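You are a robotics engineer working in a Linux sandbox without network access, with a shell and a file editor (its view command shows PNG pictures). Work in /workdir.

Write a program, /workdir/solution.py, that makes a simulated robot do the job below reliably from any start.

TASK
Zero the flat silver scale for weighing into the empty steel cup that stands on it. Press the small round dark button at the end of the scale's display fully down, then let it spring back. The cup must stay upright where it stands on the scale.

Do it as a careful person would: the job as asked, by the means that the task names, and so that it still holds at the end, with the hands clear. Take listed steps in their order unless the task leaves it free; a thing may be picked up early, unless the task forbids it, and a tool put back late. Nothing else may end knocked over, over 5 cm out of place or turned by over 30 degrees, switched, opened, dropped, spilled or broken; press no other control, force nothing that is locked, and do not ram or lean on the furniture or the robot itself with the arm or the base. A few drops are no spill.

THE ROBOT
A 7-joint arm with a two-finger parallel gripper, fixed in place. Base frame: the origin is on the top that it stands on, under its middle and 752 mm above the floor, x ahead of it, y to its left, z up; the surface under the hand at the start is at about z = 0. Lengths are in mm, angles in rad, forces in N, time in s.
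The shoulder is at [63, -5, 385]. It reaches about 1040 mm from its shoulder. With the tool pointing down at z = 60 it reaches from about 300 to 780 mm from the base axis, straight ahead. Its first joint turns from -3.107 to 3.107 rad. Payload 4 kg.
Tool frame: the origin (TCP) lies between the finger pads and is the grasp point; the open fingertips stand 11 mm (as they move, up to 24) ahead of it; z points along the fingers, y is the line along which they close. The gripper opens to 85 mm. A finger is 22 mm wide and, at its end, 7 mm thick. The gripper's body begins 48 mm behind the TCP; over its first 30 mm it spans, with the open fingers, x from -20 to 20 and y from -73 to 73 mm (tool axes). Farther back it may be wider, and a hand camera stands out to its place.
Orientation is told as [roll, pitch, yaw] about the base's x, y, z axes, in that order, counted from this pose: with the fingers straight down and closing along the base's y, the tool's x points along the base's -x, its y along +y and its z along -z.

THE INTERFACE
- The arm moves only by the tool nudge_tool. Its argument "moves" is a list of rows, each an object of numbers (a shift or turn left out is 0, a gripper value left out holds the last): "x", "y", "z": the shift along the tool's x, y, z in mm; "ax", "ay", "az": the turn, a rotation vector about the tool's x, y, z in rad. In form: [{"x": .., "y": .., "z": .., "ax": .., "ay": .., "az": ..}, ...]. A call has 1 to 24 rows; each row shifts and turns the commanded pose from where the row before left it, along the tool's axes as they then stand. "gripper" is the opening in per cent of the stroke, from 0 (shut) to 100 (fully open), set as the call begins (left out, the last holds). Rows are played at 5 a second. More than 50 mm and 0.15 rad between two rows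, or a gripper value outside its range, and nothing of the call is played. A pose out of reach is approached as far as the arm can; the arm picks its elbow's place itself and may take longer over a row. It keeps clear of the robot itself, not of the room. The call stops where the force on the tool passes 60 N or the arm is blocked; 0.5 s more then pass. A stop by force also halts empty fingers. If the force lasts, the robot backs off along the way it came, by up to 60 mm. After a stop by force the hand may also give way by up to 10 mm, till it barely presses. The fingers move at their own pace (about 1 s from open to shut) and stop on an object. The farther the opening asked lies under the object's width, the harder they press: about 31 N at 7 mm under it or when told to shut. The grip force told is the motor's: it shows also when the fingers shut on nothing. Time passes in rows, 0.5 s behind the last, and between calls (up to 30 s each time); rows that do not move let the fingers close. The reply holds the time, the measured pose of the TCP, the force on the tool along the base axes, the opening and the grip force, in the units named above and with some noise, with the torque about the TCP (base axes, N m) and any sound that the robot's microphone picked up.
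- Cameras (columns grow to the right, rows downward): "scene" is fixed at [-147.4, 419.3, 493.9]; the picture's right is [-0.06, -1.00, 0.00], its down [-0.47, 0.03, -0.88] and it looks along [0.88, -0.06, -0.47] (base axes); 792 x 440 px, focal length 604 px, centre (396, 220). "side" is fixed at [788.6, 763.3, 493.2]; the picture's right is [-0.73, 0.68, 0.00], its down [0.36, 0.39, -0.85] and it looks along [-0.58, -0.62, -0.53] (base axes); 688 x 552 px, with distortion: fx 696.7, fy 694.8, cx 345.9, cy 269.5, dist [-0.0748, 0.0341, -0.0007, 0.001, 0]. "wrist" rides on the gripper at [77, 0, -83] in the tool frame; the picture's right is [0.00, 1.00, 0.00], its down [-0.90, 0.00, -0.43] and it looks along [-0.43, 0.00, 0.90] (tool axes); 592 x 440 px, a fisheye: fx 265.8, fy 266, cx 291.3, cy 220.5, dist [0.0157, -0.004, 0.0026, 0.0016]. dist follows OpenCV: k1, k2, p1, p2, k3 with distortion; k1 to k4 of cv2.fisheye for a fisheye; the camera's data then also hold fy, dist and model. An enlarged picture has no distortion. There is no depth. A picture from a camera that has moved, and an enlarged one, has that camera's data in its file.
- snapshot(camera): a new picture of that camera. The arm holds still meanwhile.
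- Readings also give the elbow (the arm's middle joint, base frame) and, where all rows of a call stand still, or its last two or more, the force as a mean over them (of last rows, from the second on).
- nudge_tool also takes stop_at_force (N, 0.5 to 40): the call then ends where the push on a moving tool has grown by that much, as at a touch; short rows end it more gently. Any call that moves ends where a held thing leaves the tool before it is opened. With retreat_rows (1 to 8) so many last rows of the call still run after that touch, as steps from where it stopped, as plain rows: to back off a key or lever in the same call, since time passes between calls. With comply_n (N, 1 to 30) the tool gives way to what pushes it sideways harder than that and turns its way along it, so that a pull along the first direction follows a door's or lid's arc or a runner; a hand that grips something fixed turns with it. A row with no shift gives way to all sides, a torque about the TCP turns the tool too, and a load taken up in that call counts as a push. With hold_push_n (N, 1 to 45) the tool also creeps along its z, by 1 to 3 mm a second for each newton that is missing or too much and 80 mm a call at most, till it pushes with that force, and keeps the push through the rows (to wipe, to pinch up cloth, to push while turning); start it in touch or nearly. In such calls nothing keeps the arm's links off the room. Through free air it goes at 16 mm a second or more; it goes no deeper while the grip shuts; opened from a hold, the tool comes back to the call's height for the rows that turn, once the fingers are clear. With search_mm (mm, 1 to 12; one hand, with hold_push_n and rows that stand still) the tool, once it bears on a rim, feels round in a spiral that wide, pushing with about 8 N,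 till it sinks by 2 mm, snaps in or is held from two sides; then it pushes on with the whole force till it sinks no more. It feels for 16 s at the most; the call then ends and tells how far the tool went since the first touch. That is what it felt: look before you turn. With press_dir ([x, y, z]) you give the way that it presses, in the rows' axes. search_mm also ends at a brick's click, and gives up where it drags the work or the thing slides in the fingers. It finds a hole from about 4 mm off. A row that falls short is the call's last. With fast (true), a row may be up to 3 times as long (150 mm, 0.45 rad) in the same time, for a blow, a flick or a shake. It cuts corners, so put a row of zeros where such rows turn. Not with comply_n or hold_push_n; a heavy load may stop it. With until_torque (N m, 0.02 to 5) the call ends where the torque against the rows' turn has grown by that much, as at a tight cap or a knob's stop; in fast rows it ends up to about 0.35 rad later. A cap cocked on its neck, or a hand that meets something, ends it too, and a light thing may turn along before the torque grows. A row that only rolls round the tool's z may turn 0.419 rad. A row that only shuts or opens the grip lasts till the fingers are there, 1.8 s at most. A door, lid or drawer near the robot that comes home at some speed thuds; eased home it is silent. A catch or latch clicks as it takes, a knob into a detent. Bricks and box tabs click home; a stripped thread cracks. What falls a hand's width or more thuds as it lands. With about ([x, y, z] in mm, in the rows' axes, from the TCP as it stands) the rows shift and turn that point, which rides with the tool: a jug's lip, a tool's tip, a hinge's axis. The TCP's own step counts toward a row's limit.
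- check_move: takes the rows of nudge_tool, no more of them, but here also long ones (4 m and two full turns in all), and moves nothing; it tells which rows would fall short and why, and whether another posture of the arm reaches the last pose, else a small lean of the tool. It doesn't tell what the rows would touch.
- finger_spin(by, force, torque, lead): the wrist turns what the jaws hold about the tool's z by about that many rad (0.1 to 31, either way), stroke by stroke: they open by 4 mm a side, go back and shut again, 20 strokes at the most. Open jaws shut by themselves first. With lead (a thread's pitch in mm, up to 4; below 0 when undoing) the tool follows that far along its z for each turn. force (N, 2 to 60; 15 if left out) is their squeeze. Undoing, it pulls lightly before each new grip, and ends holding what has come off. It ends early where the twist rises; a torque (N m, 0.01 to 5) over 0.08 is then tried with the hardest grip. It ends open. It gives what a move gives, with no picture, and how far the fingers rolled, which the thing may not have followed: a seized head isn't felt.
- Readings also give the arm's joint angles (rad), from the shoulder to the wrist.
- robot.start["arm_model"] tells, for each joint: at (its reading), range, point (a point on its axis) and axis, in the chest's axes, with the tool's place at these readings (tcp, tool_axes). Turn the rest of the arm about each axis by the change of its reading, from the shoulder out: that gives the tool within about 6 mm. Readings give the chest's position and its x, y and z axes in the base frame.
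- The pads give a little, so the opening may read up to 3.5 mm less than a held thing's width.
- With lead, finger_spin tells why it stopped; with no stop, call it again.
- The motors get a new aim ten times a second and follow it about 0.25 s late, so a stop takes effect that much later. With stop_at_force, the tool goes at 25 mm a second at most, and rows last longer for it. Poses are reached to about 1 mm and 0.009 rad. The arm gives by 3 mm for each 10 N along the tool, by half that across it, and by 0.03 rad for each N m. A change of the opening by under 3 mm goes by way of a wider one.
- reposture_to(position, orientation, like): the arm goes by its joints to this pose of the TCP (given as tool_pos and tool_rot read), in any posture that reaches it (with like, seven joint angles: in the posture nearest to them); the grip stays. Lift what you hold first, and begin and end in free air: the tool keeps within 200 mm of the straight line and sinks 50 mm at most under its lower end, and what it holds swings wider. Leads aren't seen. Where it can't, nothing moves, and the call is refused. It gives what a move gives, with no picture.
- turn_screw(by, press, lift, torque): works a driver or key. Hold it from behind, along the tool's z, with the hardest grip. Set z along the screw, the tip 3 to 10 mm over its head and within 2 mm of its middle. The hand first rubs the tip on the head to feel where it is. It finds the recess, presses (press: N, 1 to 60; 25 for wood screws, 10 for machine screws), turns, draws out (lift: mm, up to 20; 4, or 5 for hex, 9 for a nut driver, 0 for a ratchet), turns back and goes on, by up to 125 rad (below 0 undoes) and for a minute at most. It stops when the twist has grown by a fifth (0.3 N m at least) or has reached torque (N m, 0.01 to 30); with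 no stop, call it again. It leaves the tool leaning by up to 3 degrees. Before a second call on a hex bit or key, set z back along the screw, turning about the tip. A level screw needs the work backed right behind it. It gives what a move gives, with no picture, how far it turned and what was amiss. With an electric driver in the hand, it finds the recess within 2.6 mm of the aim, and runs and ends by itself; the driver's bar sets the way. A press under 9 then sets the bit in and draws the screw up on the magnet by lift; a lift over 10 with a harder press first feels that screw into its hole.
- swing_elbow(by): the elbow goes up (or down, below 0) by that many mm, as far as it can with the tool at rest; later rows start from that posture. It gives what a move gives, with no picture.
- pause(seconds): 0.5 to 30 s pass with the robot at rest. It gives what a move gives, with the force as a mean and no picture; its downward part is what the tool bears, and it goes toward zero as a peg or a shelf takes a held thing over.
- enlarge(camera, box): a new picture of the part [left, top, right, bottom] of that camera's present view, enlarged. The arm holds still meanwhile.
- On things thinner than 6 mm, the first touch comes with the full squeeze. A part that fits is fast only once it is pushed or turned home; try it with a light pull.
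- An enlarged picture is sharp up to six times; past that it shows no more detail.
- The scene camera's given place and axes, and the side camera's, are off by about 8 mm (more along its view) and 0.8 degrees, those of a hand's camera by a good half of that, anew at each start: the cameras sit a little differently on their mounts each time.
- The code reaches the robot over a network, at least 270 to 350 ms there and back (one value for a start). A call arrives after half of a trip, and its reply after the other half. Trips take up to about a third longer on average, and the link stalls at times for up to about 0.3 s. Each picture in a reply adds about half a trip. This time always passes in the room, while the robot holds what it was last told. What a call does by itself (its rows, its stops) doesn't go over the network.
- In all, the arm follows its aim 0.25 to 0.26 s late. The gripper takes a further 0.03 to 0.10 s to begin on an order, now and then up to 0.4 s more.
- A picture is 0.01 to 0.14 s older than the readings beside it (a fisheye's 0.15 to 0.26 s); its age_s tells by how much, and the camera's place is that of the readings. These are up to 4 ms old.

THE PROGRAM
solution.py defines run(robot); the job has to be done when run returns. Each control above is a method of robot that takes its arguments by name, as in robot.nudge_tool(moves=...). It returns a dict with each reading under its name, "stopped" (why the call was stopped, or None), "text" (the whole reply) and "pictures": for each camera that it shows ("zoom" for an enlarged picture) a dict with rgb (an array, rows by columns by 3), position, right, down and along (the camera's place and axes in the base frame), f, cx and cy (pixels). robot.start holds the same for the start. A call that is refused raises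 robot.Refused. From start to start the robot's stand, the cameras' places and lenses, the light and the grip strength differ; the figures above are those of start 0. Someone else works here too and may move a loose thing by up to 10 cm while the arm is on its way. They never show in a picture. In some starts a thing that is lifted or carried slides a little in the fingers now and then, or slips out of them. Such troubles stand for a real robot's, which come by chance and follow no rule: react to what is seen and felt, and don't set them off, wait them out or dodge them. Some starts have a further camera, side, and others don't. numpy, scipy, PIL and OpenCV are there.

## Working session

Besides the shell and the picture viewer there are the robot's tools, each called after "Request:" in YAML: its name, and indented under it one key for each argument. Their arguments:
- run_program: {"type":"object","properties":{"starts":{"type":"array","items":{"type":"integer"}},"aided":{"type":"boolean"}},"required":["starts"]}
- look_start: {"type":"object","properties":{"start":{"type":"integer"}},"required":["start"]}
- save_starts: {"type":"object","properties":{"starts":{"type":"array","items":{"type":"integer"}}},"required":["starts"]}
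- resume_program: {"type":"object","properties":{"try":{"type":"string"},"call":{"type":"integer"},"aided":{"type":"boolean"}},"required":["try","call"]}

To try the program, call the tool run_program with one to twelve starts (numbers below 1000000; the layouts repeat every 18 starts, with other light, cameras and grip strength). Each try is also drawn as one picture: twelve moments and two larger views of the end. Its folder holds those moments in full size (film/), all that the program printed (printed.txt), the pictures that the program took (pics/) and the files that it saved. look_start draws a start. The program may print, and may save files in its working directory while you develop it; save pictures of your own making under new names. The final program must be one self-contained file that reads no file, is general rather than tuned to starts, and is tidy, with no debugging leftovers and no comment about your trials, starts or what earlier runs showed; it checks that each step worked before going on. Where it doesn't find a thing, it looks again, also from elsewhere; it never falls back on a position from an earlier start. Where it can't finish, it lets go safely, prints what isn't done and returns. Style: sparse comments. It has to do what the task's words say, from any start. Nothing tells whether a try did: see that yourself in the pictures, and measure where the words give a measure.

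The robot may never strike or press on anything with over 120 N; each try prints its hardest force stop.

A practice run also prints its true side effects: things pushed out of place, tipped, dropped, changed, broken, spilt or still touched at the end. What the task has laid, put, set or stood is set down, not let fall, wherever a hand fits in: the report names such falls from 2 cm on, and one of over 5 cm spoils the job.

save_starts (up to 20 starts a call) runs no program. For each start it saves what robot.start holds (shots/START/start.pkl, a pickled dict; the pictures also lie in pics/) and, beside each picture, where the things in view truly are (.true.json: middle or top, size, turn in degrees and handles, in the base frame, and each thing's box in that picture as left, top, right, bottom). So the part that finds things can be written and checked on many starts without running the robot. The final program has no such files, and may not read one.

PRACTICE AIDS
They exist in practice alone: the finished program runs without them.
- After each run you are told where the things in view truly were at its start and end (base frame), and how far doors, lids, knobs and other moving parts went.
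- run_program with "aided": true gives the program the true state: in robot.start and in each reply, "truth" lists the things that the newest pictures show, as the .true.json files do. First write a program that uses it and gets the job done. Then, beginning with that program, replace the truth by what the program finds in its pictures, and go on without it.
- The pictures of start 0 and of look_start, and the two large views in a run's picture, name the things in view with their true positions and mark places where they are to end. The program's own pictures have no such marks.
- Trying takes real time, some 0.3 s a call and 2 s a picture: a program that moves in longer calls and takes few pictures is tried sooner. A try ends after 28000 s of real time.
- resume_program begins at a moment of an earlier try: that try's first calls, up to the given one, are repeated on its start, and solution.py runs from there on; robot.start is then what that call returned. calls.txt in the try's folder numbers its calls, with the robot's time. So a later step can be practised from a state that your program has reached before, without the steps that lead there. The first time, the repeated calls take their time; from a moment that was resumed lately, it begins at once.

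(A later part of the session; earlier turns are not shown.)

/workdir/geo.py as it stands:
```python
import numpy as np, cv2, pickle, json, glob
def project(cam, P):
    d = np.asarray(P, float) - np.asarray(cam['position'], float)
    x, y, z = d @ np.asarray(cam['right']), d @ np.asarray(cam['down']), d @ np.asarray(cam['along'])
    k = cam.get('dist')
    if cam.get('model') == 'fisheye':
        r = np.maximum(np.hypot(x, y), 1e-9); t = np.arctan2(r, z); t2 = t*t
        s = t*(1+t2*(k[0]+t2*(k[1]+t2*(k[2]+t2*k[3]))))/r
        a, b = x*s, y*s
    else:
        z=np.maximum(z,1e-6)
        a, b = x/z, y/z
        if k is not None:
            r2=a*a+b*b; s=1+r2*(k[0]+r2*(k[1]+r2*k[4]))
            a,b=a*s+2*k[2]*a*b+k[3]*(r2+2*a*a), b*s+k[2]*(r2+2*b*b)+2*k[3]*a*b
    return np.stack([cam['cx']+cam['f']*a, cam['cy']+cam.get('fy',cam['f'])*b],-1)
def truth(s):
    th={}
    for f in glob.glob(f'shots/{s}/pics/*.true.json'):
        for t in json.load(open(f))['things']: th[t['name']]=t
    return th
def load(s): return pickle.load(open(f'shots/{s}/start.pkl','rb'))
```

View /workdir/v/m.png

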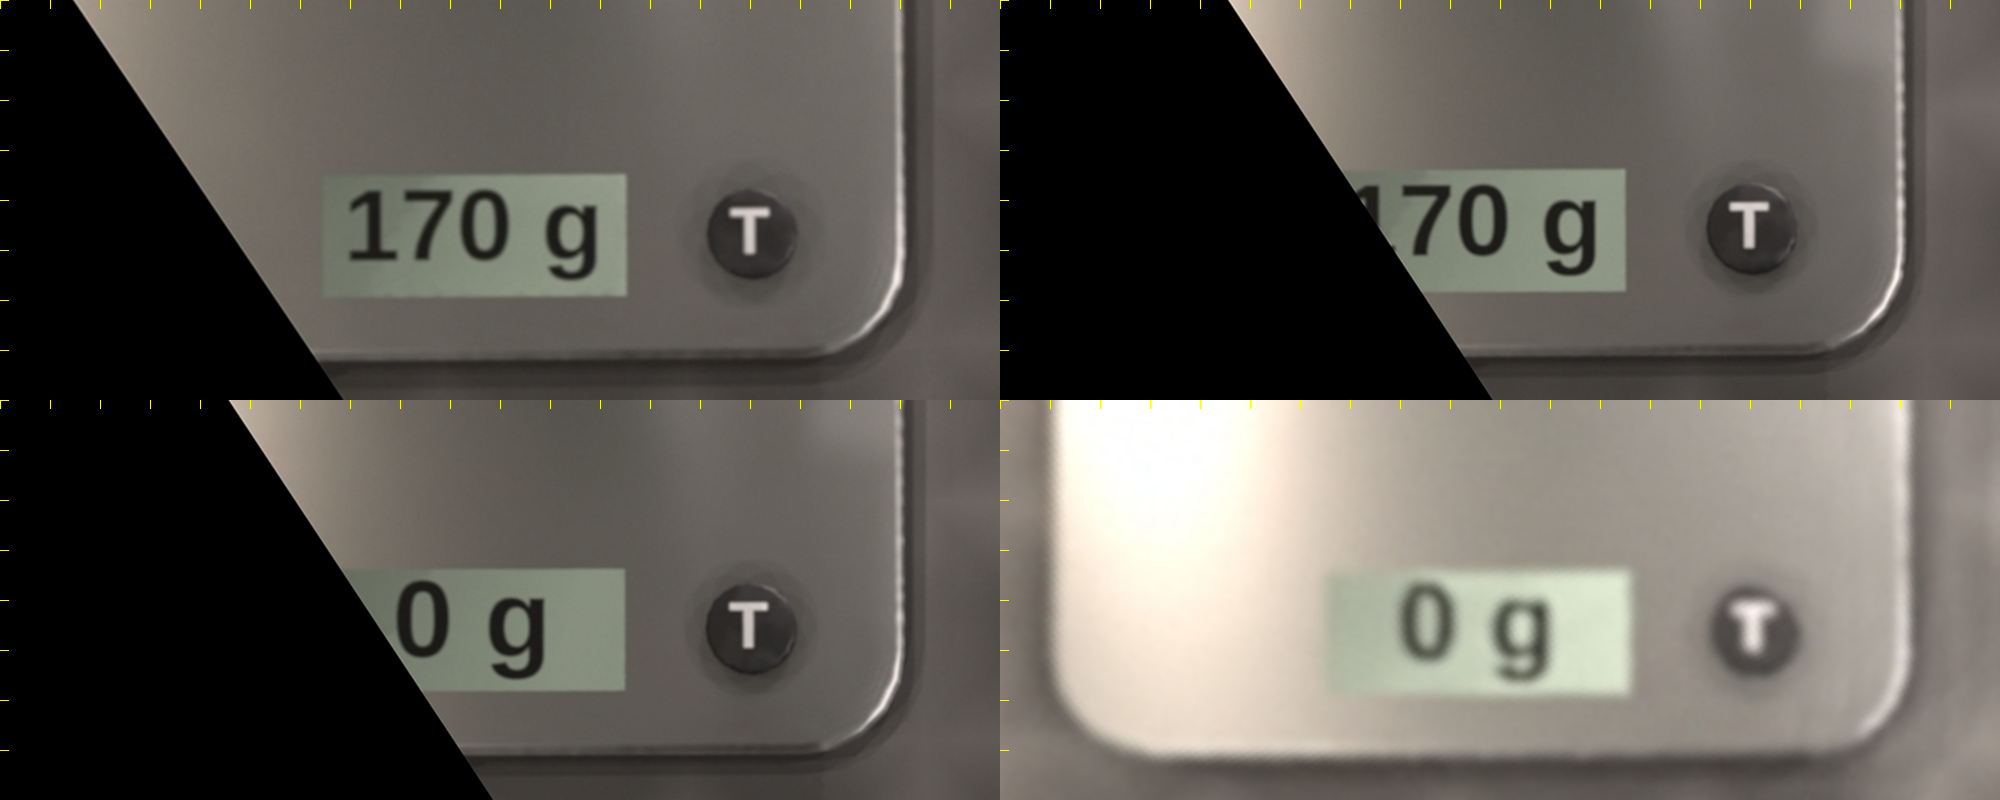

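```bash
cd /workdir; cat > vision.py <<'E'
from collections import namedtuple

import cv2
import numpy as np
from scipy import ndimage
from scipy.optimize import least_squares, minimize

# The scale's panel in mm, from the middle of the button: u in reading direction, v toward the cup.
BUTTON_RADIUS = 9.0
BUTTON_HEIGHT = 21.0
BUTTON_PROUD = 3.0
DISPLAY_U, DISPLAY_HALF = -55.0, (30.0, 12.0)
PLATE_U, PLATE_V = (-140.0, 30.0), (-24.0, 196.0)
CUP_RADIUS, CUP_HEIGHT = 35.0, 110.0

Panel = namedtuple('Panel', 'button angle key display')


def heading(angle):
    return np.array([np.cos(angle), np.sin(angle), 0.0])


def on_plane(origin, angle, u, v):
    return origin + np.multiply.outer(u, heading(angle)) + np.multiply.outer(v, heading(angle + np.pi / 2))


def camera_axes(cam):
    return np.array([cam['right'], cam['down'], cam['along']], float)


def project(cam, points):
    """Pixels of base-frame points; far outside the picture for points that it cannot show."""
    x, y, z = np.moveaxis((points - np.asarray(cam['position'])) @ camera_axes(cam).T, -1, 0)
    k = cam.get('dist')
    r = np.maximum(np.hypot(x, y), 1e-9)
    off_axis = np.arctan2(r, z)
    if cam.get('model') == 'fisheye':
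        gain = off_axis * np.polyval([*k[::-1], 1.0], off_axis ** 2) / r
        a, b, seen = x * gain, y * gain, off_axis < 1.05
    else:
        seen = off_axis < 0.9
        a, b = np.where(seen, x, 0) / np.maximum(z, 1e-9), np.where(seen, y, 0) / np.maximum(z, 1e-9)
        if k is not None:
            r2 = a * a + b * b
            gain = np.polyval([k[4], k[1], k[0], 1.0], r2)
            a, b = (a * gain + 2 * k[2] * a * b + k[3] * (r2 + 2 * a * a),
                    b * gain + 2 * k[3] * a * b + k[2] * (r2 + 2 * b * b))
    px = np.stack([cam['cx'] + cam['f'] * a, cam['cy'] + cam.get('fy', cam['f']) * b], -1)
    return np.where(seen[..., None], px, -1e4)


def in_picture(cam, px):
    rows, cols = cam['rgb'].shape[:2]
    return (px[..., 0] >= 0) & (px[..., 0] <= cols - 1) & (px[..., 1] >= 0) & (px[..., 1] <= rows - 1)


def sample(image, px):
    px = px.astype(np.float32)
    return cv2.remap(image, px[..., 0], px[..., 1], cv2.INTER_LINEAR, borderMode=cv2.BORDER_REPLICATE)


def channels(cam):
    """Log brightness and greenness."""
    rgb = np.log(np.asarray(cam['rgb'], np.float32) + 20)
    return rgb.mean(2), rgb[..., 1] - (rgb[..., 0] + rgb[..., 2]) / 2


def correlate(values, pattern, floor):
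    """Normalised correlation along the last axis; contrast under `floor` counts for little."""
    values = values - values.mean(-1, keepdims=True)
    pattern = (pattern - pattern.mean()) / pattern.std()
    return (values * pattern).mean(-1) / np.sqrt(values.var(-1) + floor ** 2)


def soft(inside, blur):
    return 0.5 + 0.5 * np.tanh(inside / blur)


def box(u, v, half_u, half_v, blur):
    return soft(half_u - np.abs(u), blur) * soft(half_v - np.abs(v), blur)


def button_pattern(u, v, blur):
    """A dark disc with a white T on a light plate."""
    letter = np.maximum(box(u, v - 3.8, 4.0, 0.9, blur), box(u, v, 1.0, 4.7, blur))
    return 2.2 * letter - soft(BUTTON_RADIUS - np.hypot(u, v), blur)


def disc_points(radius, step):
    u, v = np.mgrid[-radius:radius + step / 2:step, -radius:radius + step / 2:step]
    keep = np.hypot(u, v) <= radius
    return u[keep], v[keep]


def display_score(cam, light, green, button, angles):
    """How well a greenish window with dark print fits beside the button, for each angle."""
    u, v = np.meshgrid(np.arange(-36, 36.1, 1.0), np.arange(-18, 18.1, 1.0))
    window = box(u, v, *DISPLAY_HALF, 1.0).ravel()
    text = box(u, v, 22, 7, 3.0).ravel()
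    origin = button - [0, 0, BUTTON_PROUD]
    scores = []
    for angle in angles:
        px = project(cam, on_plane(origin, angle, u + DISPLAY_U, v))
        patch = sample(light, px)
        ink = cv2.morphologyEx(patch, cv2.MORPH_BLACKHAT, np.ones((7, 7), np.uint8))
        ink = cv2.GaussianBlur(ink, (0, 0), 2.5)
        scores.append(in_picture(cam, px).mean() / 2 * (correlate(sample(green, px).ravel(), window, 0.008)
                                                        + correlate(ink.ravel(), text, 0.02)))
    return np.array(scores)


def find_panels(cam, centre, reach, count=20):
    """Likely places of the button within `reach` of `centre`, at its height, best first."""
    light, green = channels(cam)
    step = 1.25
    axis = np.arange(-reach, reach, step)
    points = on_plane(centre, 0.0, *np.meshgrid(axis, axis))
    px = project(cam, points)
    top = sample(light, px)
    r = np.hypot(*np.mgrid[-10:11, -10:11]) * step
    ring = (soft(4.0 - r, 1.5) * 1.1 - soft(BUTTON_RADIUS - r, 1.0)).astype(np.float32)
    ring = (ring - ring.mean()) / ring.std() / ring.size
    spread = cv2.blur(top * top, ring.shape) - cv2.blur(top, ring.shape) ** 2
    match = cv2.filter2D(top, -1, ring) / np.sqrt(np.maximum(spread, 0) + 0.05 ** 2)
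    match[~in_picture(cam, px)] = 0
    peaks = np.argwhere((match == ndimage.maximum_filter(match, 9)) & (match > 0.25))
    peaks = peaks[np.argsort(-match[tuple(peaks.T)])[:count]]

    u, v = disc_points(13.0, 1.0)
    pattern = button_pattern(u, v, 1.1)
    angles = np.arange(0, 2 * np.pi, np.pi / 24)
    turned = np.array([on_plane(np.zeros(3), a, u, v) for a in angles])
    shifts = on_plane(np.zeros(3), 0.0, *disc_points(2.0, 1.0))
    found = []
    for row, col in peaks:
        places = points[row, col] + shifts
        keys = np.array([correlate(sample(light, project(cam, p + turned)), pattern, 0.04) for p in places])
        displays = display_score(cam, light, green, points[row, col], angles)
        i, j = np.unravel_index(np.argmax(keys + displays), keys.shape)
        found.append(Panel(places[i], angles[j], keys[i, j], displays[j]))
    return sorted(found, key=lambda p: -p.key - p.display)
E
cat > t3.py <<'E'
from geo import load,truth
from vision import *
import os,time,sys
for s in sorted(map(int,os.listdir('shots')))[int(sys.argv[1])::2]:
    d=load(s); b=np.array(truth(s)['bench scale tare button']['centre'])
    out=f'{s:6d}'
    for n in ('scene','side','wrist'):
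        t=time.time()
        ps=find_panels(d['pictures'][n],np.array([0,0,21.]),850)
        good=[(i,p) for i,p in enumerate(ps) if np.hypot(*(p.button-b)[:2])<45]
        bad=[p for p in ps if np.hypot(*(p.button-b)[:2])>=45]
        out+=f' | {n} '+(f'#{good[0][0]:<2d} {good[0][1].key:.2f} {good[0][1].display:5.2f} e{np.hypot(*(good[0][1].button-b)[:2]):3.0f} a{np.degrees(good[0][1].angle):4.0f}' if good else '-'*25)+(f' bad {bad[0].key:.2f} {bad[0].display:5.2f}' if bad else '')
    print(out,round(time.time()-t,1),flush=True)
E
export OMP_NUM_THREADS=1 OPENBLAS_NUM_THREADS=1; python3 t3.py 0 > o0.txt & python3 t3.py 1 > o1.txt; wait; sort -n o0.txt o1.txt
```

```text
     0 | scene #0  0.68  0.69 e 20 a 180 bad 0.49  0.21 | side #0  0.70  0.66 e  5 a 180 bad 0.43  0.36 | wrist #0  0.68  0.78 e  8 a 180 bad 0.46  0.31 1.9
     1 | scene #0  0.83  0.72 e 19 a 225 bad 0.44  0.33 | side ------------------------- bad 0.54  0.18 | wrist ------------------------- bad 0.55  0.13 1.3
     2 | scene ------------------------- bad 0.52  0.38 | side #0  0.79  0.77 e  7 a 225 bad 0.51  0.21 | wrist #0  0.80  0.74 e  7 a 225 bad 0.56  0.17 1.9
     3 | scene #0  0.73  0.71 e  8 a 180 bad 0.38  0.31 | side #0  0.72  0.81 e  5 a 180 bad 0.46  0.39 | wrist #5  0.57  0.04 e  8 a 172 bad 0.39  0.37 1.4
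     4 | scene #0  0.86  0.80 e 12 a 225 bad 0.42  0.46 | side #0  0.63  0.82 e  4 a 225 bad 0.44  0.44 | wrist #0  0.85  0.84 e  8 a 225 bad 0.45  0.33 1.1
     5 | scene #0  0.47  0.77 e 25 a 225 bad 0.53  0.20 | side #0  0.74  0.80 e  9 a 225 bad 0.46  0.40 | wrist ------------------------- bad 0.41  0.43 1.1
     6 | scene #0  0.83  0.82 e  6 a 180 bad 0.48  0.49 | side #0  0.91  0.80 e  1 a 180 bad 0.44  0.36 | wrist ------------------------- bad 0.44  0.26 1.4
     7 | scene #0  0.82  0.84 e  9 a 225 bad 0.48  0.46 | side #0  0.80  0.83 e  4 a 225 bad 0.49  0.38 | wrist ------------------------- bad 0.55  0.12 1.1
     8 | scene #0  0.67  0.66 e 10 a 225 bad 0.44  0.32 | side #0  0.64  0.78 e 10 a 225 bad 0.40  0.42 | wrist #0  0.86  0.82 e  6 a 225 bad 0.55  0.27 1.7
     9 | scene #0  0.71  0.77 e 10 a 180 bad 0.40  0.39 | side ------------------------- bad 0.46  0.42 | wrist #0  0.75  0.64 e  9 a 180 bad 0.41  0.31 1.7
    10 | scene #0  0.74  0.52 e 17 a 232 bad 0.51  0.48 | side #0  0.84  0.86 e 14 a 225 bad 0.55  0.27 | wrist #0  0.80  0.82 e  3 a 225 bad 0.54  0.27 1.8
    11 | scene #0  0.78  0.57 e  3 a 232 bad 0.39  0.33 | side #0  0.81  0.82 e  8 a 225 bad 0.50  0.30 | wrist #0  0.44  0.29 e  6 a 240 bad 0.34  0.38 1.6
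    12 | scene #0  0.72  0.68 e 19 a 225 bad 0.43  0.45 | side #0  0.48  0.80 e  6 a 225 bad 0.45  0.36 | wrist #0  0.79  0.76 e  8 a 225 bad 0.53  0.30 1.7
    13 | scene #0  0.85  0.74 e 15 a 225 bad 0.43  0.50 | side #0  0.74  0.75 e  4 a 225 bad 0.57  0.25 | wrist ------------------------- bad 0.57  0.07 1.5
    14 | scene #0  0.78  0.74 e  6 a 225 bad 0.51  0.37 | side #0  0.78  0.78 e  5 a 225 bad 0.44  0.31 | wrist #5  0.42  0.20 e 35 a 240 bad 0.52  0.14 1.3
    15 | scene #0  0.66  0.81 e 21 a 225 bad 0.40  0.39 | side #0  0.79  0.75 e  2 a 225 bad 0.49  0.26 | wrist #0  0.56  0.33 e 11 a 225 bad 0.55  0.13 1.5
    16 | scene #1  0.59  0.18 e 29 a  68 bad 0.47  0.43 | side #0  0.72  0.63 e 11 a 217 bad 0.51  0.28 | wrist #9  0.42  0.15 e 43 a 158 bad 0.51  0.14 1.2
    17 | scene #0  0.80  0.80 e 12 a 225 bad 0.48  0.21 | side #0  0.84  0.22 e  3 a 232 bad 0.41  0.37 | wrist #0  0.76  0.76 e  5 a 225 bad 0.51  0.22 1.2
    18 | scene #0  0.72  0.37 e 10 a 180 bad 0.40  0.34 | side #0  0.59  0.71 e  3 a 180 bad 0.50  0.29 | wrist #0  0.59  0.57 e  8 a 180 bad 0.57  0.13 1.8
    19 | scene #0  0.48  0.73 e  8 a 225 bad 0.44  0.35 | side #0  0.77  0.77 e  1 a 225 bad 0.53  0.18 | wrist ------------------------- bad 0.46  0.37 1.5
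    20 | scene #0  0.57  0.81 e 18 a 225 bad 0.44  0.37 | side ------------------------- bad 0.51  0.45 | wrist ------------------------- bad 0.57  0.16 1.1
    21 | scene ------------------------- bad 0.39  0.47 | side #0  0.77  0.74 e  9 a 180 bad 0.49  0.21 | wrist #0  0.53  0.49 e  2 a 180 bad 0.44  0.22 1.2
    22 | scene #0  0.73  0.75 e 21 a 225 bad 0.50  0.20 | side #0  0.51  0.74 e 17 a 225 bad 0.43  0.38 | wrist ------------------------- bad 0.43  0.43 1.2
    23 | scene #0  0.87  0.80 e  7 a 225 bad 0.40  0.40 | side #0  0.83  0.78 e 12 a 225 bad 0.58  0.46 | wrist ------------------------- bad 0.41  0.29 1.1
    24 | scene #0  0.71  0.81 e 10 a 180 bad 0.37  0.48 | side #0  0.86  0.80 e  6 a 180 bad 0.37  0.38 | wrist #1  0.57  0.26 e 13 a 188 bad 0.53  0.49 1.3
    25 | scene #0  0.55  0.80 e 11 a 225 bad 0.43  0.37 | side #0  0.69  0.79 e  7 a 225 bad 0.54  0.27 | wrist #0  0.86  0.82 e  1 a 225 bad 0.52  0.27 1.2
    26 | scene #0  0.81  0.70 e  3 a 225 bad 0.47  0.39 | side #0  0.84  0.78 e 20 a 225 bad 0.53  0.28 | wrist #2  0.44  0.23 e 22 a  37 bad 0.42  0.33 1.6
    27 | scene #0  0.52  0.73 e 17 a 180 bad 0.49  0.29 | side #0  0.69  0.78 e  8 a 180 bad 0.51  0.22 | wrist #5  0.36  0.21 e 43 a 315 bad 0.47  0.17 1.2
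    28 | scene #0  0.83  0.82 e 13 a 225 bad 0.41  0.42 | side #0  0.78  0.79 e  6 a 225 bad 0.42  0.34 | wrist #0  0.87  0.83 e  5 a 225 bad 0.51  0.18 1.8
    29 | scene #0  0.56  0.81 e 15 a 225 bad 0.49  0.27 | side #0  0.81  0.78 e  7 a 225 bad 0.45  0.42 | wrist #0  0.63  0.58 e  7 a 225 bad 0.52  0.40 1.7
    30 | scene #0  0.82  0.36 e  5 a 232 bad 0.53  0.23 | side #0  0.76  0.83 e  5 a 225 bad 0.52  0.27 | wrist #1  0.45  0.24 e 32 a 240 bad 0.60  0.23 1.8
    31 | scene ------------------------- bad 0.59  0.21 | side #0  0.85  0.82 e  5 a 225 bad 0.44  0.41 | wrist #0  0.81  0.68 e  4 a 225 bad 0.53  0.32 1.7
    32 | scene #0  0.72  0.76 e  5 a 225 bad 0.46  0.44 | side #0  0.78  0.73 e  8 a 225 bad 0.43  0.32 | wrist #0  0.81  0.78 e  6 a 225 bad 0.43  0.33 1.9
    33 | scene #0  0.77  0.69 e  9 a 225 bad 0.55  0.20 | side #0  0.83  0.73 e  9 a 225 bad 0.41  0.35 | wrist #0  0.84  0.82 e  4 a 225 bad 0.53  0.27 1.9
    34 | scene #0  0.75  0.60 e 11 a 225 bad 0.44  0.37 | side #1  0.68  0.15 e 11 a 232 bad 0.53  0.45 | wrist #0  0.76  0.77 e 12 a 225 bad 0.53  0.24 1.7
    35 | scene #0  0.86  0.74 e 16 a 225 bad 0.53  0.25 | side #0  0.88  0.76 e  6 a 225 bad 0.45  0.42 | wrist #0  0.88  0.78 e  4 a 225 bad 0.51  0.23 1.7
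    36 | scene #0  0.85  0.73 e 17 a 180 bad 0.57  0.26 | side #0  0.85  0.83 e  4 a 180 bad 0.48  0.42 | wrist ------------------------- bad 0.50  0.47 1.7
    37 | scene #0  0.71  0.69 e  3 a 225 bad 0.51  0.26 | side #0  0.78  0.82 e  3 a 225 bad 0.44  0.38 | wrist #0  0.85  0.84 e  3 a 225 bad 0.54  0.28 1.9
    38 | scene #0  0.72  0.76 e 13 a 225 bad 0.47  0.32 | side #0  0.72  0.27 e  6 a 232 bad 0.31  0.47 | wrist #0  0.80  0.76 e  5 a 225 bad 0.53  0.27 1.8
    39 | scene #0  0.86  0.71 e  3 a 180 bad 0.36  0.41 | side #0  0.80  0.66 e  4 a 180 bad 0.49  0.32 | wrist #0  0.82  0.79 e  6 a 180 bad 0.57  0.25 1.6
    40 | scene #0  0.75  0.68 e 19 a 225 bad 0.42  0.35 | side #1  0.60  0.13 e  2 a  68 bad 0.48  0.44 | wrist #0  0.82  0.85 e  5 a 225 bad 0.56  0.25 1.6
    41 | scene #0  0.76  0.69 e 15 a 225 bad 0.46  0.53 | side #0  0.54  0.74 e 13 a 225 bad 0.49  0.28 | wrist #0  0.74  0.77 e  4 a 225 bad 0.44  0.33 1.7
    42 | scene #0  0.90  0.83 e 17 a 180 bad 0.41  0.40 | side #0  0.74  0.77 e 10 a 180 bad 0.42  0.32 | wrist #0  0.73  0.73 e  7 a 180 bad 0.56  0.16 1.7
    43 | scene #0  0.82  0.67 e 17 a 225 bad 0.41  0.33 | side #0  0.87  0.82 e  9 a 225 bad 0.50  0.23 | wrist #0  0.90  0.81 e  3 a 225 bad 0.42  0.51 2.4
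    44 | scene #1  0.54  0.20 e 11 a  15 bad 0.45  0.34 | side #0  0.71  0.77 e  4 a 225 bad 0.37  0.39 | wrist #0  0.65  0.66 e  5 a 225 bad 0.56  0.14 1.9
    45 | scene #0  0.80  0.77 e  6 a 180 bad 0.61  0.29 | side #0  0.79  0.80 e 18 a 180 bad 0.54  0.28 | wrist #0  0.70  0.76 e  3 a 180 bad 0.55  0.23 2.2
    46 | scene #0  0.79  0.70 e 10 a 225 bad 0.43  0.43 | side #0  0.76  0.79 e  3 a 225 bad 0.45  0.32 | wrist #0  0.56  0.69 e  5 a 225 bad 0.57  0.20 2.0
    47 | scene #0  0.73  0.64 e 10 a 225 bad 0.51  0.30 | side ------------------------- bad 0.50  0.45 | wrist #0  0.82  0.62 e 12 a 225 bad 0.44  0.29 1.6
    48 | scene #0  0.77  0.74 e 13 a 225 bad 0.50  0.29 | side #0  0.78  0.73 e 12 a 225 bad 0.46  0.34 | wrist #0  0.81  0.79 e  5 a 225 bad 0.44  0.42 2.0
    49 | scene #0  0.84  0.79 e 12 a 225 bad 0.37  0.50 | side #0  0.88  0.84 e  8 a 225 bad 0.51  0.26 | wrist ------------------------- bad 0.39  0.43 2.0
    50 | scene #0  0.78  0.81 e 25 a 225 bad 0.40  0.39 | side #0  0.62  0.72 e  5 a 225 bad 0.51  0.27 | wrist #0  0.79  0.66 e  6 a 225 bad 0.47  0.22 2.1
    51 | scene #0  0.52  0.68 e  4 a 225 bad 0.41  0.45 | side #0  0.87  0.77 e  4 a 225 bad 0.48  0.25 | wrist ------------------------- bad 0.41  0.35 2.2
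    52 | scene #0  0.77  0.75 e 19 a 225 bad 0.52  0.30 | side #0  0.65  0.82 e 11 a 225 bad 0.44  0.35 | wrist #0  0.37  0.37 e 30 a 247 bad 0.47  0.20 1.6
    53 | scene #0  0.83  0.80 e  5 a 225 bad 0.47  0.41 | side #0  0.72  0.63 e 10 a 225 bad 0.36  0.42 | wrist ------------------------- bad 0.47  0.31 1.6
    54 | scene #0  0.81  0.76 e 20 a 180 bad 0.48  0.33 | side #13 0.49  0.12 e  4 a 338 bad 0.45  0.38 | wrist #0  0.61  0.50 e 13 a 180 bad 0.46  0.47 1.8
    55 | scene #0  0.68  0.26 e 17 a 255 bad 0.42  0.37 | side #0  0.72  0.75 e  9 a 225 bad 0.52  0.28 | wrist #0  0.88  0.84 e  3 a 225 bad 0.56  0.20 1.7
    56 | scene #0  0.75  0.69 e 11 a 225 bad 0.46  0.37 | side ------------------------- bad 0.49  0.46 | wrist #0  0.78  0.67 e  6 a 225 bad 0.48  0.29 2.1
    57 | scene #0  0.76  0.80 e 14 a 180 bad 0.49  0.46 | side #0  0.77  0.77 e  5 a 180 bad 0.52  0.26 | wrist ------------------------- bad 0.43  0.42 1.9
  1067 | scene #0  0.77  0.72 e 10 a 225 bad 0.59  0.32 | side #0  0.70  0.68 e  7 a 225 bad 0.51  0.27 | wrist #2  0.40  0.27 e 38 a 247 bad 0.44  0.30 2.1
  2068 | scene #0  0.84  0.80 e 15 a 225 bad 0.40  0.41 | side #0  0.81  0.82 e  6 a 225 bad 0.38  0.32 | wrist #0  0.83  0.80 e  9 a 225 bad 0.55  0.28 3.0
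  3069 | scene #0  0.81  0.75 e 12 a 180 bad 0.46  0.31 | side #0  0.48  0.73 e 17 a 180 bad 0.48  0.26 | wrist ------------------------- bad 0.48  0.51 2.0
  4070 | scene #0  0.89  0.78 e 15 a 225 bad 0.44  0.42 | side #0  0.75  0.76 e  9 a 225 bad 0.54  0.25 | wrist #0  0.82  0.72 e  0 a 225 bad 0.54  0.21 1.9
  5071 | scene #0  0.62  0.81 e  3 a 225 bad 0.49  0.28 | side #9  0.40  0.18 e 40 a   7 bad 0.43  0.44 | wrist #0  0.60  0.59 e  5 a 225 bad 0.56  0.11 1.9
  6072 | scene #0  0.87  0.82 e 10 a 180 bad 0.39  0.43 | side #0  0.86  0.83 e  7 a 180 bad 0.48  0.32 | wrist #0  0.86  0.77 e  4 a 180 bad 0.42  0.37 3.0
  7073 | scene #0  0.67  0.79 e  3 a 225 bad 0.47  0.37 | side #0  0.81  0.79 e  4 a 225 bad 0.53  0.30 | wrist #0  0.31  0.54 e 10 a 225 bad 0.54  0.16 2.1
  8074 | scene #0  0.71  0.31 e 17 a 232 bad 0.39  0.33 | side #0  0.79  0.76 e  4 a 225 bad 0.50  0.18 | wrist #0  0.79  0.76 e  2 a 225 bad 0.57  0.22 1.9
  9075 | scene #0  0.78  0.72 e  4 a 180 bad 0.40  0.30 | side #0  0.81  0.12 e  8 a 188 bad 0.42  0.41 | wrist #0  0.73  0.72 e  4 a 180 bad 0.49  0.38 2.0
 10076 | scene #0  0.87  0.80 e 11 a 225 bad 0.47  0.24 | side #0  0.84  0.76 e  4 a 225 bad 0.52  0.25 | wrist #0  0.65  0.59 e  5 a 225 bad 0.42  0.35 2.4
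 11077 | scene #0  0.81  0.69 e  8 a 225 bad 0.53  0.27 | side #0  0.64  0.81 e  6 a 225 bad 0.50  0.23 | wrist #0  0.68  0.75 e  3 a 225 bad 0.50  0.32 2.8
100058 | scene #0  0.67  0.21 e 11 a 232 bad 0.48  0.27 | side #0  0.76  0.64 e  6 a 225 bad 0.49  0.31 | wrist #0  0.75  0.63 e 11 a 225 bad 0.35  0.45 1.8
200059 | scene #0  0.75  0.68 e 28 a 225 bad 0.46  0.45 | side #5  0.49  0.18 e  6 a  22 bad 0.51  0.51 | wrist ------------------------- bad 0.36  0.38 1.9
300060 | scene #0  0.76  0.76 e  4 a 180 bad 0.40  0.42 | side #0  0.78  0.76 e  5 a 180 bad 0.41  0.37 | wrist #0  0.71  0.76 e  7 a 180 bad 0.51  0.20 1.7
400061 | scene #0  0.73  0.78 e  8 a 225 bad 0.49  0.33 | side #0  0.48  0.77 e  1 a 225 bad 0.49  0.23 | wrist #0  0.87  0.84 e  4 a 225 bad 0.55  0.26 1.8
500062 | scene #0  0.71  0.74 e 16 a 225 bad 0.36  0.38 | side #0  0.49  0.71 e  7 a 225 bad 0.37  0.35 | wrist #0  0.67  0.71 e  4 a 225 bad 0.50  0.30 2.1
600063 | scene #5  0.32  0.26 e 34 a 278 bad 0.44  0.27 | side #0  0.58  0.77 e  3 a 225 bad 0.58  0.17 | wrist #0  0.77  0.72 e  8 a 225 bad 0.48  0.28 2.7
700064 | scene #0  0.79  0.82 e 13 a 225 bad 0.35  0.48 | side #0  0.72  0.67 e  5 a 225 bad 0.52  0.26 | wrist ------------------------- bad 0.61  0.16 2.0
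800065 | scene #0  0.70  0.67 e  8 a 225 bad 0.57  0.23 | side #0  0.81  0.54 e 18 a 225 bad 0.44  0.35 | wrist ------------------------- bad 0.43  0.21 1.9
900066 | scene #0  0.59  0.69 e  6 a 225 bad 0.59  0.24 | side #0  0.74  0.68 e  5 a 225 bad 0.51  0.20 | wrist #0  0.88  0.83 e  3 a 225 bad 0.53  0.21 2.0
```

```bash
cd /workdir; cat > rest.py <<'E'


def fit_panel(cam, near):
    """The panel in an enlarged picture, to a fraction of a millimetre, or None."""
    guesses = find_panels(cam, near, 30, count=3)
    if not guesses:
        return None
    guess = guesses[0]
    light, green = channels(cam)
    u, v = disc_points(11.5, 0.4)
    pattern = button_pattern(u, v, 0.5)

    def misfit(x):
        points = on_plane(guess.button + [x[0], x[1], 0], guess.angle + x[2] / 20, u, v)
        points += (points - points.mean(0)) * x[3] / 20
        return -correlate(sample(light, project(cam, points[None]))[0], pattern, 0.02)

    best = minimize(misfit, np.zeros(4), method='Nelder-Mead',
                    options={'initial_simplex': np.vstack([np.zeros(4), np.eye(4)]), 'xatol': 0.01})
    button = guess.button + [best.x[0], best.x[1], 0]
    angles = guess.angle + np.arange(-0.2, 0.2, 0.01)
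    displays = display_score(cam, light, green, button, angles)
    panel = Panel(button, angles[np.argmax(displays)], -best.fun, displays.max())
    return panel if panel.key > 0.7 and panel.display > 0.4 else None


def remounted(cam, mount):
    """The hand camera's data, shifted and turned (in its own axes) by the error of its mount."""
    axes = camera_axes(cam)
    right, down, along = Rotation.from_rotvec(mount[3:]).as_matrix().T @ axes
    return dict(cam, position=cam['position'] + mount[:3] @ axes, right=right, down=down, along=along)


def triangulate(sightings):
    """The button, the error of the camera's mount and the worst miss in mm, from (picture, point seen) pairs."""
    def misses(x):
        return np.concatenate([(project(remounted(cam, x[3:]), x[:3]) - project(cam, seen))
                               * np.linalg.norm(seen - cam['position']) / cam['f'] for cam, seen in sightings])

    def residuals(x):
        return np.concatenate([misses(x) / 0.25, x[3:6] / 4.0, x[6:] / 0.007, [(x[2] - BUTTON_HEIGHT) / 30]])

    x = least_squares(residuals, np.r_[sightings[-1][1], np.zeros(6)], x_scale=[1] * 6 + [0.003] * 3).x
    return x[:3], x[3:], np.abs(misses(x)).max()


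def shows_zero(cam, panel):
    """Whether the display holds just two signs, a ring-shaped 0 and the unit."""
    step = 0.25
    u, v = np.meshgrid(np.arange(-28, 28, step), np.arange(11, -11, -step))
    px = project(cam, on_plane(panel.button - [0, 0, BUTTON_PROUD], panel.angle, u + DISPLAY_U, v))
    if not in_picture(cam, px).all():
        return False
    patch = cv2.GaussianBlur(sample(channels(cam)[0], px), (0, 0), 1.0)
    ink = cv2.morphologyEx(patch, cv2.MORPH_BLACKHAT, np.ones((25, 25), np.uint8))
    labels, _ = ndimage.label(ink > 0.45 * np.percentile(ink, 98))
    signs = sorted(((place[1].start, labels[place] == i + 1) for i, place in enumerate(ndimage.find_objects(labels))
                    if (place[0].stop - place[0].start) * step > 8), key=lambda sign: sign[0])
    if len(signs) != 2:
        return False
    digit = signs[0][1]
    holes, count = ndimage.label(ndimage.binary_fill_holes(digit) & ~digit)
    return (count == 1 and holes.any(1).mean() > 0.5 and 0.5 < digit.shape[1] / digit.shape[0] < 0.9)


class Unfinished(Exception):
    pass


class Lost(Exception):
    pass


def wrap(angle):
    return (angle + np.pi) % (2 * np.pi) - np.pi


class Arm:
    def __init__(self, robot):
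        self.robot, self.state = robot, robot.start
        model = robot.start['arm_model']
        self.pivot = np.add(robot.start['chest position'], model['point'][0])[:2]

    @property
    def pos(self):
        return np.array(self.state['tool_pos'], float)

    @property
    def rot(self):
        return Rotation.from_euler('xyz', self.state['tool_rot']) * FINGERS_DOWN

    @property
    def yaw(self):
        return self.state['tool_rot'][2]

    def polar(self, point):
        d = point[:2] - self.pivot
        return np.hypot(*d), np.arctan2(d[1], d[0])

    def cartesian(self, radius, bearing, z):
        return np.r_[self.pivot + radius * heading(bearing)[:2], z]

    def nudge(self, rows, **options):
        for i in range(0, len(rows), 24):
            self.state = self.robot.nudge_tool(moves=rows[i:i + 24], **options)
            if self.state['stopped']:
                break
        print('   nudge', self.state['t'], self.state['tool_pos'], self.state['tool_rot'], self.state['contact_force'], self.state['stopped'], self.state.get('heard'), self.state['joint angles'])
        return self.state['stopped']

    def move(self, goal, yaw=None, step=40.0, **options):
        """Fingers down, on an arc round the first joint, turning the way that the last joint allows."""
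        pos, rot = self.pos, self.rot
        (r0, b0), (r1, b1) = self.polar(pos), self.polar(goal)
        z0, yaw0, turn = pos[2], self.yaw, 0.0
        if yaw is not None:
            last_joint = self.state['joint angles'][-1] - (b1 - b0)
            turn = np.clip(wrap(last_joint + yaw - yaw0), -WRIST_LIMIT, WRIST_LIMIT) - last_joint
        length = np.linalg.norm([r1 - r0, (b1 - b0) * max(r0, r1), goal[2] - z0])
        count = int(max(length / step, abs(turn) / 0.12)) + 1
        rows = []
        for s in np.arange(1, count + 1) / count:
            to = self.cartesian(r0 + s * (r1 - r0), b0 + s * (b1 - b0), z0 + s * (goal[2] - z0))
            to_rot = Rotation.from_euler('z', yaw0 + s * turn) * FINGERS_DOWN
            row = np.r_[rot.inv().apply(to - pos), (rot.inv() * to_rot).as_rotvec()]
            rows.append(dict(zip(('x', 'y', 'z', 'ax', 'ay', 'az'), row.tolist())))
            pos, rot = to, to_rot
        if self.nudge(rows, **options):
            raise Lost('the hand was stopped on its way')

    def rise(self, z, **options):
        if self.pos[2] < z - 5:
            self.move(np.r_[self.pos[:2], z], **options)

    def picture(self, camera):
        return self.robot.snapshot(camera=camera)['pictures'][camera]

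    def zoom(self, cam, points):
        px = project(cam, points)
        rows, cols = cam['rgb'].shape[:2]
        low = np.clip(px.min(0), 0, [cols - 40, rows - 40])
        high = np.clip(px.max(0), low + 40, [cols, rows])
        return self.robot.enlarge(camera='wrist', box=[int(n) for n in (*low, *high)])['pictures']['zoom']


def look_closely(arm, wrist, panel):
    corners = on_plane(panel.button, panel.angle, *np.meshgrid([-110.0, 35.0], [-35.0, 35.0])).reshape(-1, 3)
    cam = arm.zoom(wrist, corners)
    return cam, fit_panel(cam, panel.button)


def facing(panel):
    return panel.angle + np.arctan2(104, -55)


def find_scale(arm, pictures):
    centre = np.array([0, 0, BUTTON_HEIGHT])
    guesses = sorted((p for cam in pictures for p in find_panels(cam, centre, 900)), key=lambda p: -p.key - p.display)
    arm.rise(TRAVEL_Z, gripper=100)
    for guess in guesses[:1]:
        print('guess', guess)
        radius, bearing = arm.polar(guess.button)
        arm.move(arm.cartesian(min(radius, 600), bearing, TRAVEL_Z), facing(guess), gripper=100)
        wrist = arm.picture('wrist')
        for rough in find_panels(wrist, np.r_[arm.pos[:2], BUTTON_HEIGHT], 400)[:2]:
            cam, panel = look_closely(arm, wrist, rough)
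            print('rough', rough, panel)
            if panel:
                return cam, panel
    raise Unfinished('not found')


def run(robot):
    arm = Arm(robot)
    cam, panel = find_scale(arm, robot.start['pictures'].values())
    sightings = [(cam, panel.button)]
    yaw = facing(panel)
    for swing in (-0.5, 0.5):
        arm.move(panel.button + [0, 0, 190], yaw + swing)
        cam, seen = look_closely(arm, arm.picture('wrist'), panel)
        print('seen', seen, shows_zero(cam, seen))
        sightings.append((cam, seen.button))
    button, mount, miss = triangulate(sightings)
    print('tri', button, mount, miss)
    arm.move(button + [0, 0, 190], yaw)
    arm.picture('wrist')
    arm.move(button + [0, 0, TIP + 45], step=10, gripper=0, stop_at_force=5)
    cam, seen = look_closely(arm, arm.picture('wrist'), panel._replace(button=button))
    print('seen', seen)
    sightings.append((cam, seen.button))
    button, mount, miss = triangulate(sightings)
    print('tri', button, mount, miss)
    arm.move(button + [0, 0, TIP + 14], step=5, stop_at_force=5)
    arm.nudge([{'z': 1.2}] * 24, stop_at_force=6)
    print(robot.pause(seconds=0.5)['text'])
    arm.nudge([{'z': -4.0}] * 3)
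    arm.move(button + [0, 0, 190])
    arm.nudge([{}], gripper=100)
    cam, seen = look_closely(arm, arm.picture('wrist'), panel)
    print('seen', seen, shows_zero(cam, seen))
E
python3 - <<'E'
v=open('/workdir/vision.py').read()
v=v.replace("from scipy.optimize import least_squares, minimize\n","from scipy.optimize import least_squares, minimize\nfrom scipy.spatial.transform import Rotation\n")
v=v.replace("Panel = namedtuple","FINGERS_DOWN = Rotation.from_matrix(np.diag([-1.0, 1.0, -1.0]))\nTIP = 23.5\nTRAVEL_Z = 320.0\nWRIST_LIMIT = 2.8\n\nPanel = namedtuple")
open('/workdir/solution.py','w').write(v+open('/workdir/rest.py').read())
E
cat > t4.py <<'E'
from solution import *
import json
def pic(run,k):
    c=json.load(open(f'{run}/pics/{k}.json')); c={a:(np.array(b) if isinstance(b,list) else b) for a,b in c.items()}; c['rgb']=cv2.imread(f'{run}/pics/{k}.png')[:,:,::-1].copy(); return c
if __name__=='__main__':
  S=[]
  for k in ('004','008','011','015','018','022','065'):
    c=pic('runs/002_start0',k+'_zoom'); p=fit_panel(c,np.array([435,486,21.])); print(k,p,p and shows_zero(c,p))
    if p: S.append((c,p.button))
  for idx in ([0,2,3],[0,2,3,5],range(len(S))): print(triangulate([S[i] for i in idx]))
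E
python3 t4.py
```

```text
004 Panel(button=array([434.89202479, 492.80388131,  21.        ]), angle=np.float64(3.1315926535897933), key=np.float64(0.8979998598016896), display=np.float64(0.8192536246977691)) False
008 Panel(button=array([434.93679811, 491.84981822,  21.        ]), angle=np.float64(3.1315926535897933), key=np.float64(0.848704749362536), display=np.float64(0.4608616669529487)) False
011 Panel(button=array([431.48700028, 490.2289271 ,  21.        ]), angle=np.float64(3.141592653589793), key=np.float64(0.8709478236491822), display=np.float64(0.8066906310884661)) False
015 None None
018 Panel(button=array([434.8842204 , 491.72917048,  21.        ]), angle=np.float64(3.1315926535897933), key=np.float64(0.8626448812059405), display=np.float64(0.44753214735923996)) False
022 None None
065 Panel(button=array([435.07151144, 491.79770368,  21.        ]), angle=np.float64(3.1315926535897933), key=np.float64(0.8625769449867587), display=np.float64(0.5439829488858762)) False
(array([435.69570907, 485.64995976,  22.4329017 ]), array([-9.24876709e-01,  3.63221291e+00,  1.85678707e+00, -7.70852523e-03,
       -4.19628098e-03, -1.59681017e-03]), np.float64(0.05555312774535294))Traceback (most recent call last):
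  File "/workdir/t4.py", line 10, in <module>
    for idx in ([0,2,3],[0,2,3,5],range(len(S))): print(triangulate([S[i] for i in idx]))
                                                                     ~^^^
IndexError: list index out of range
```

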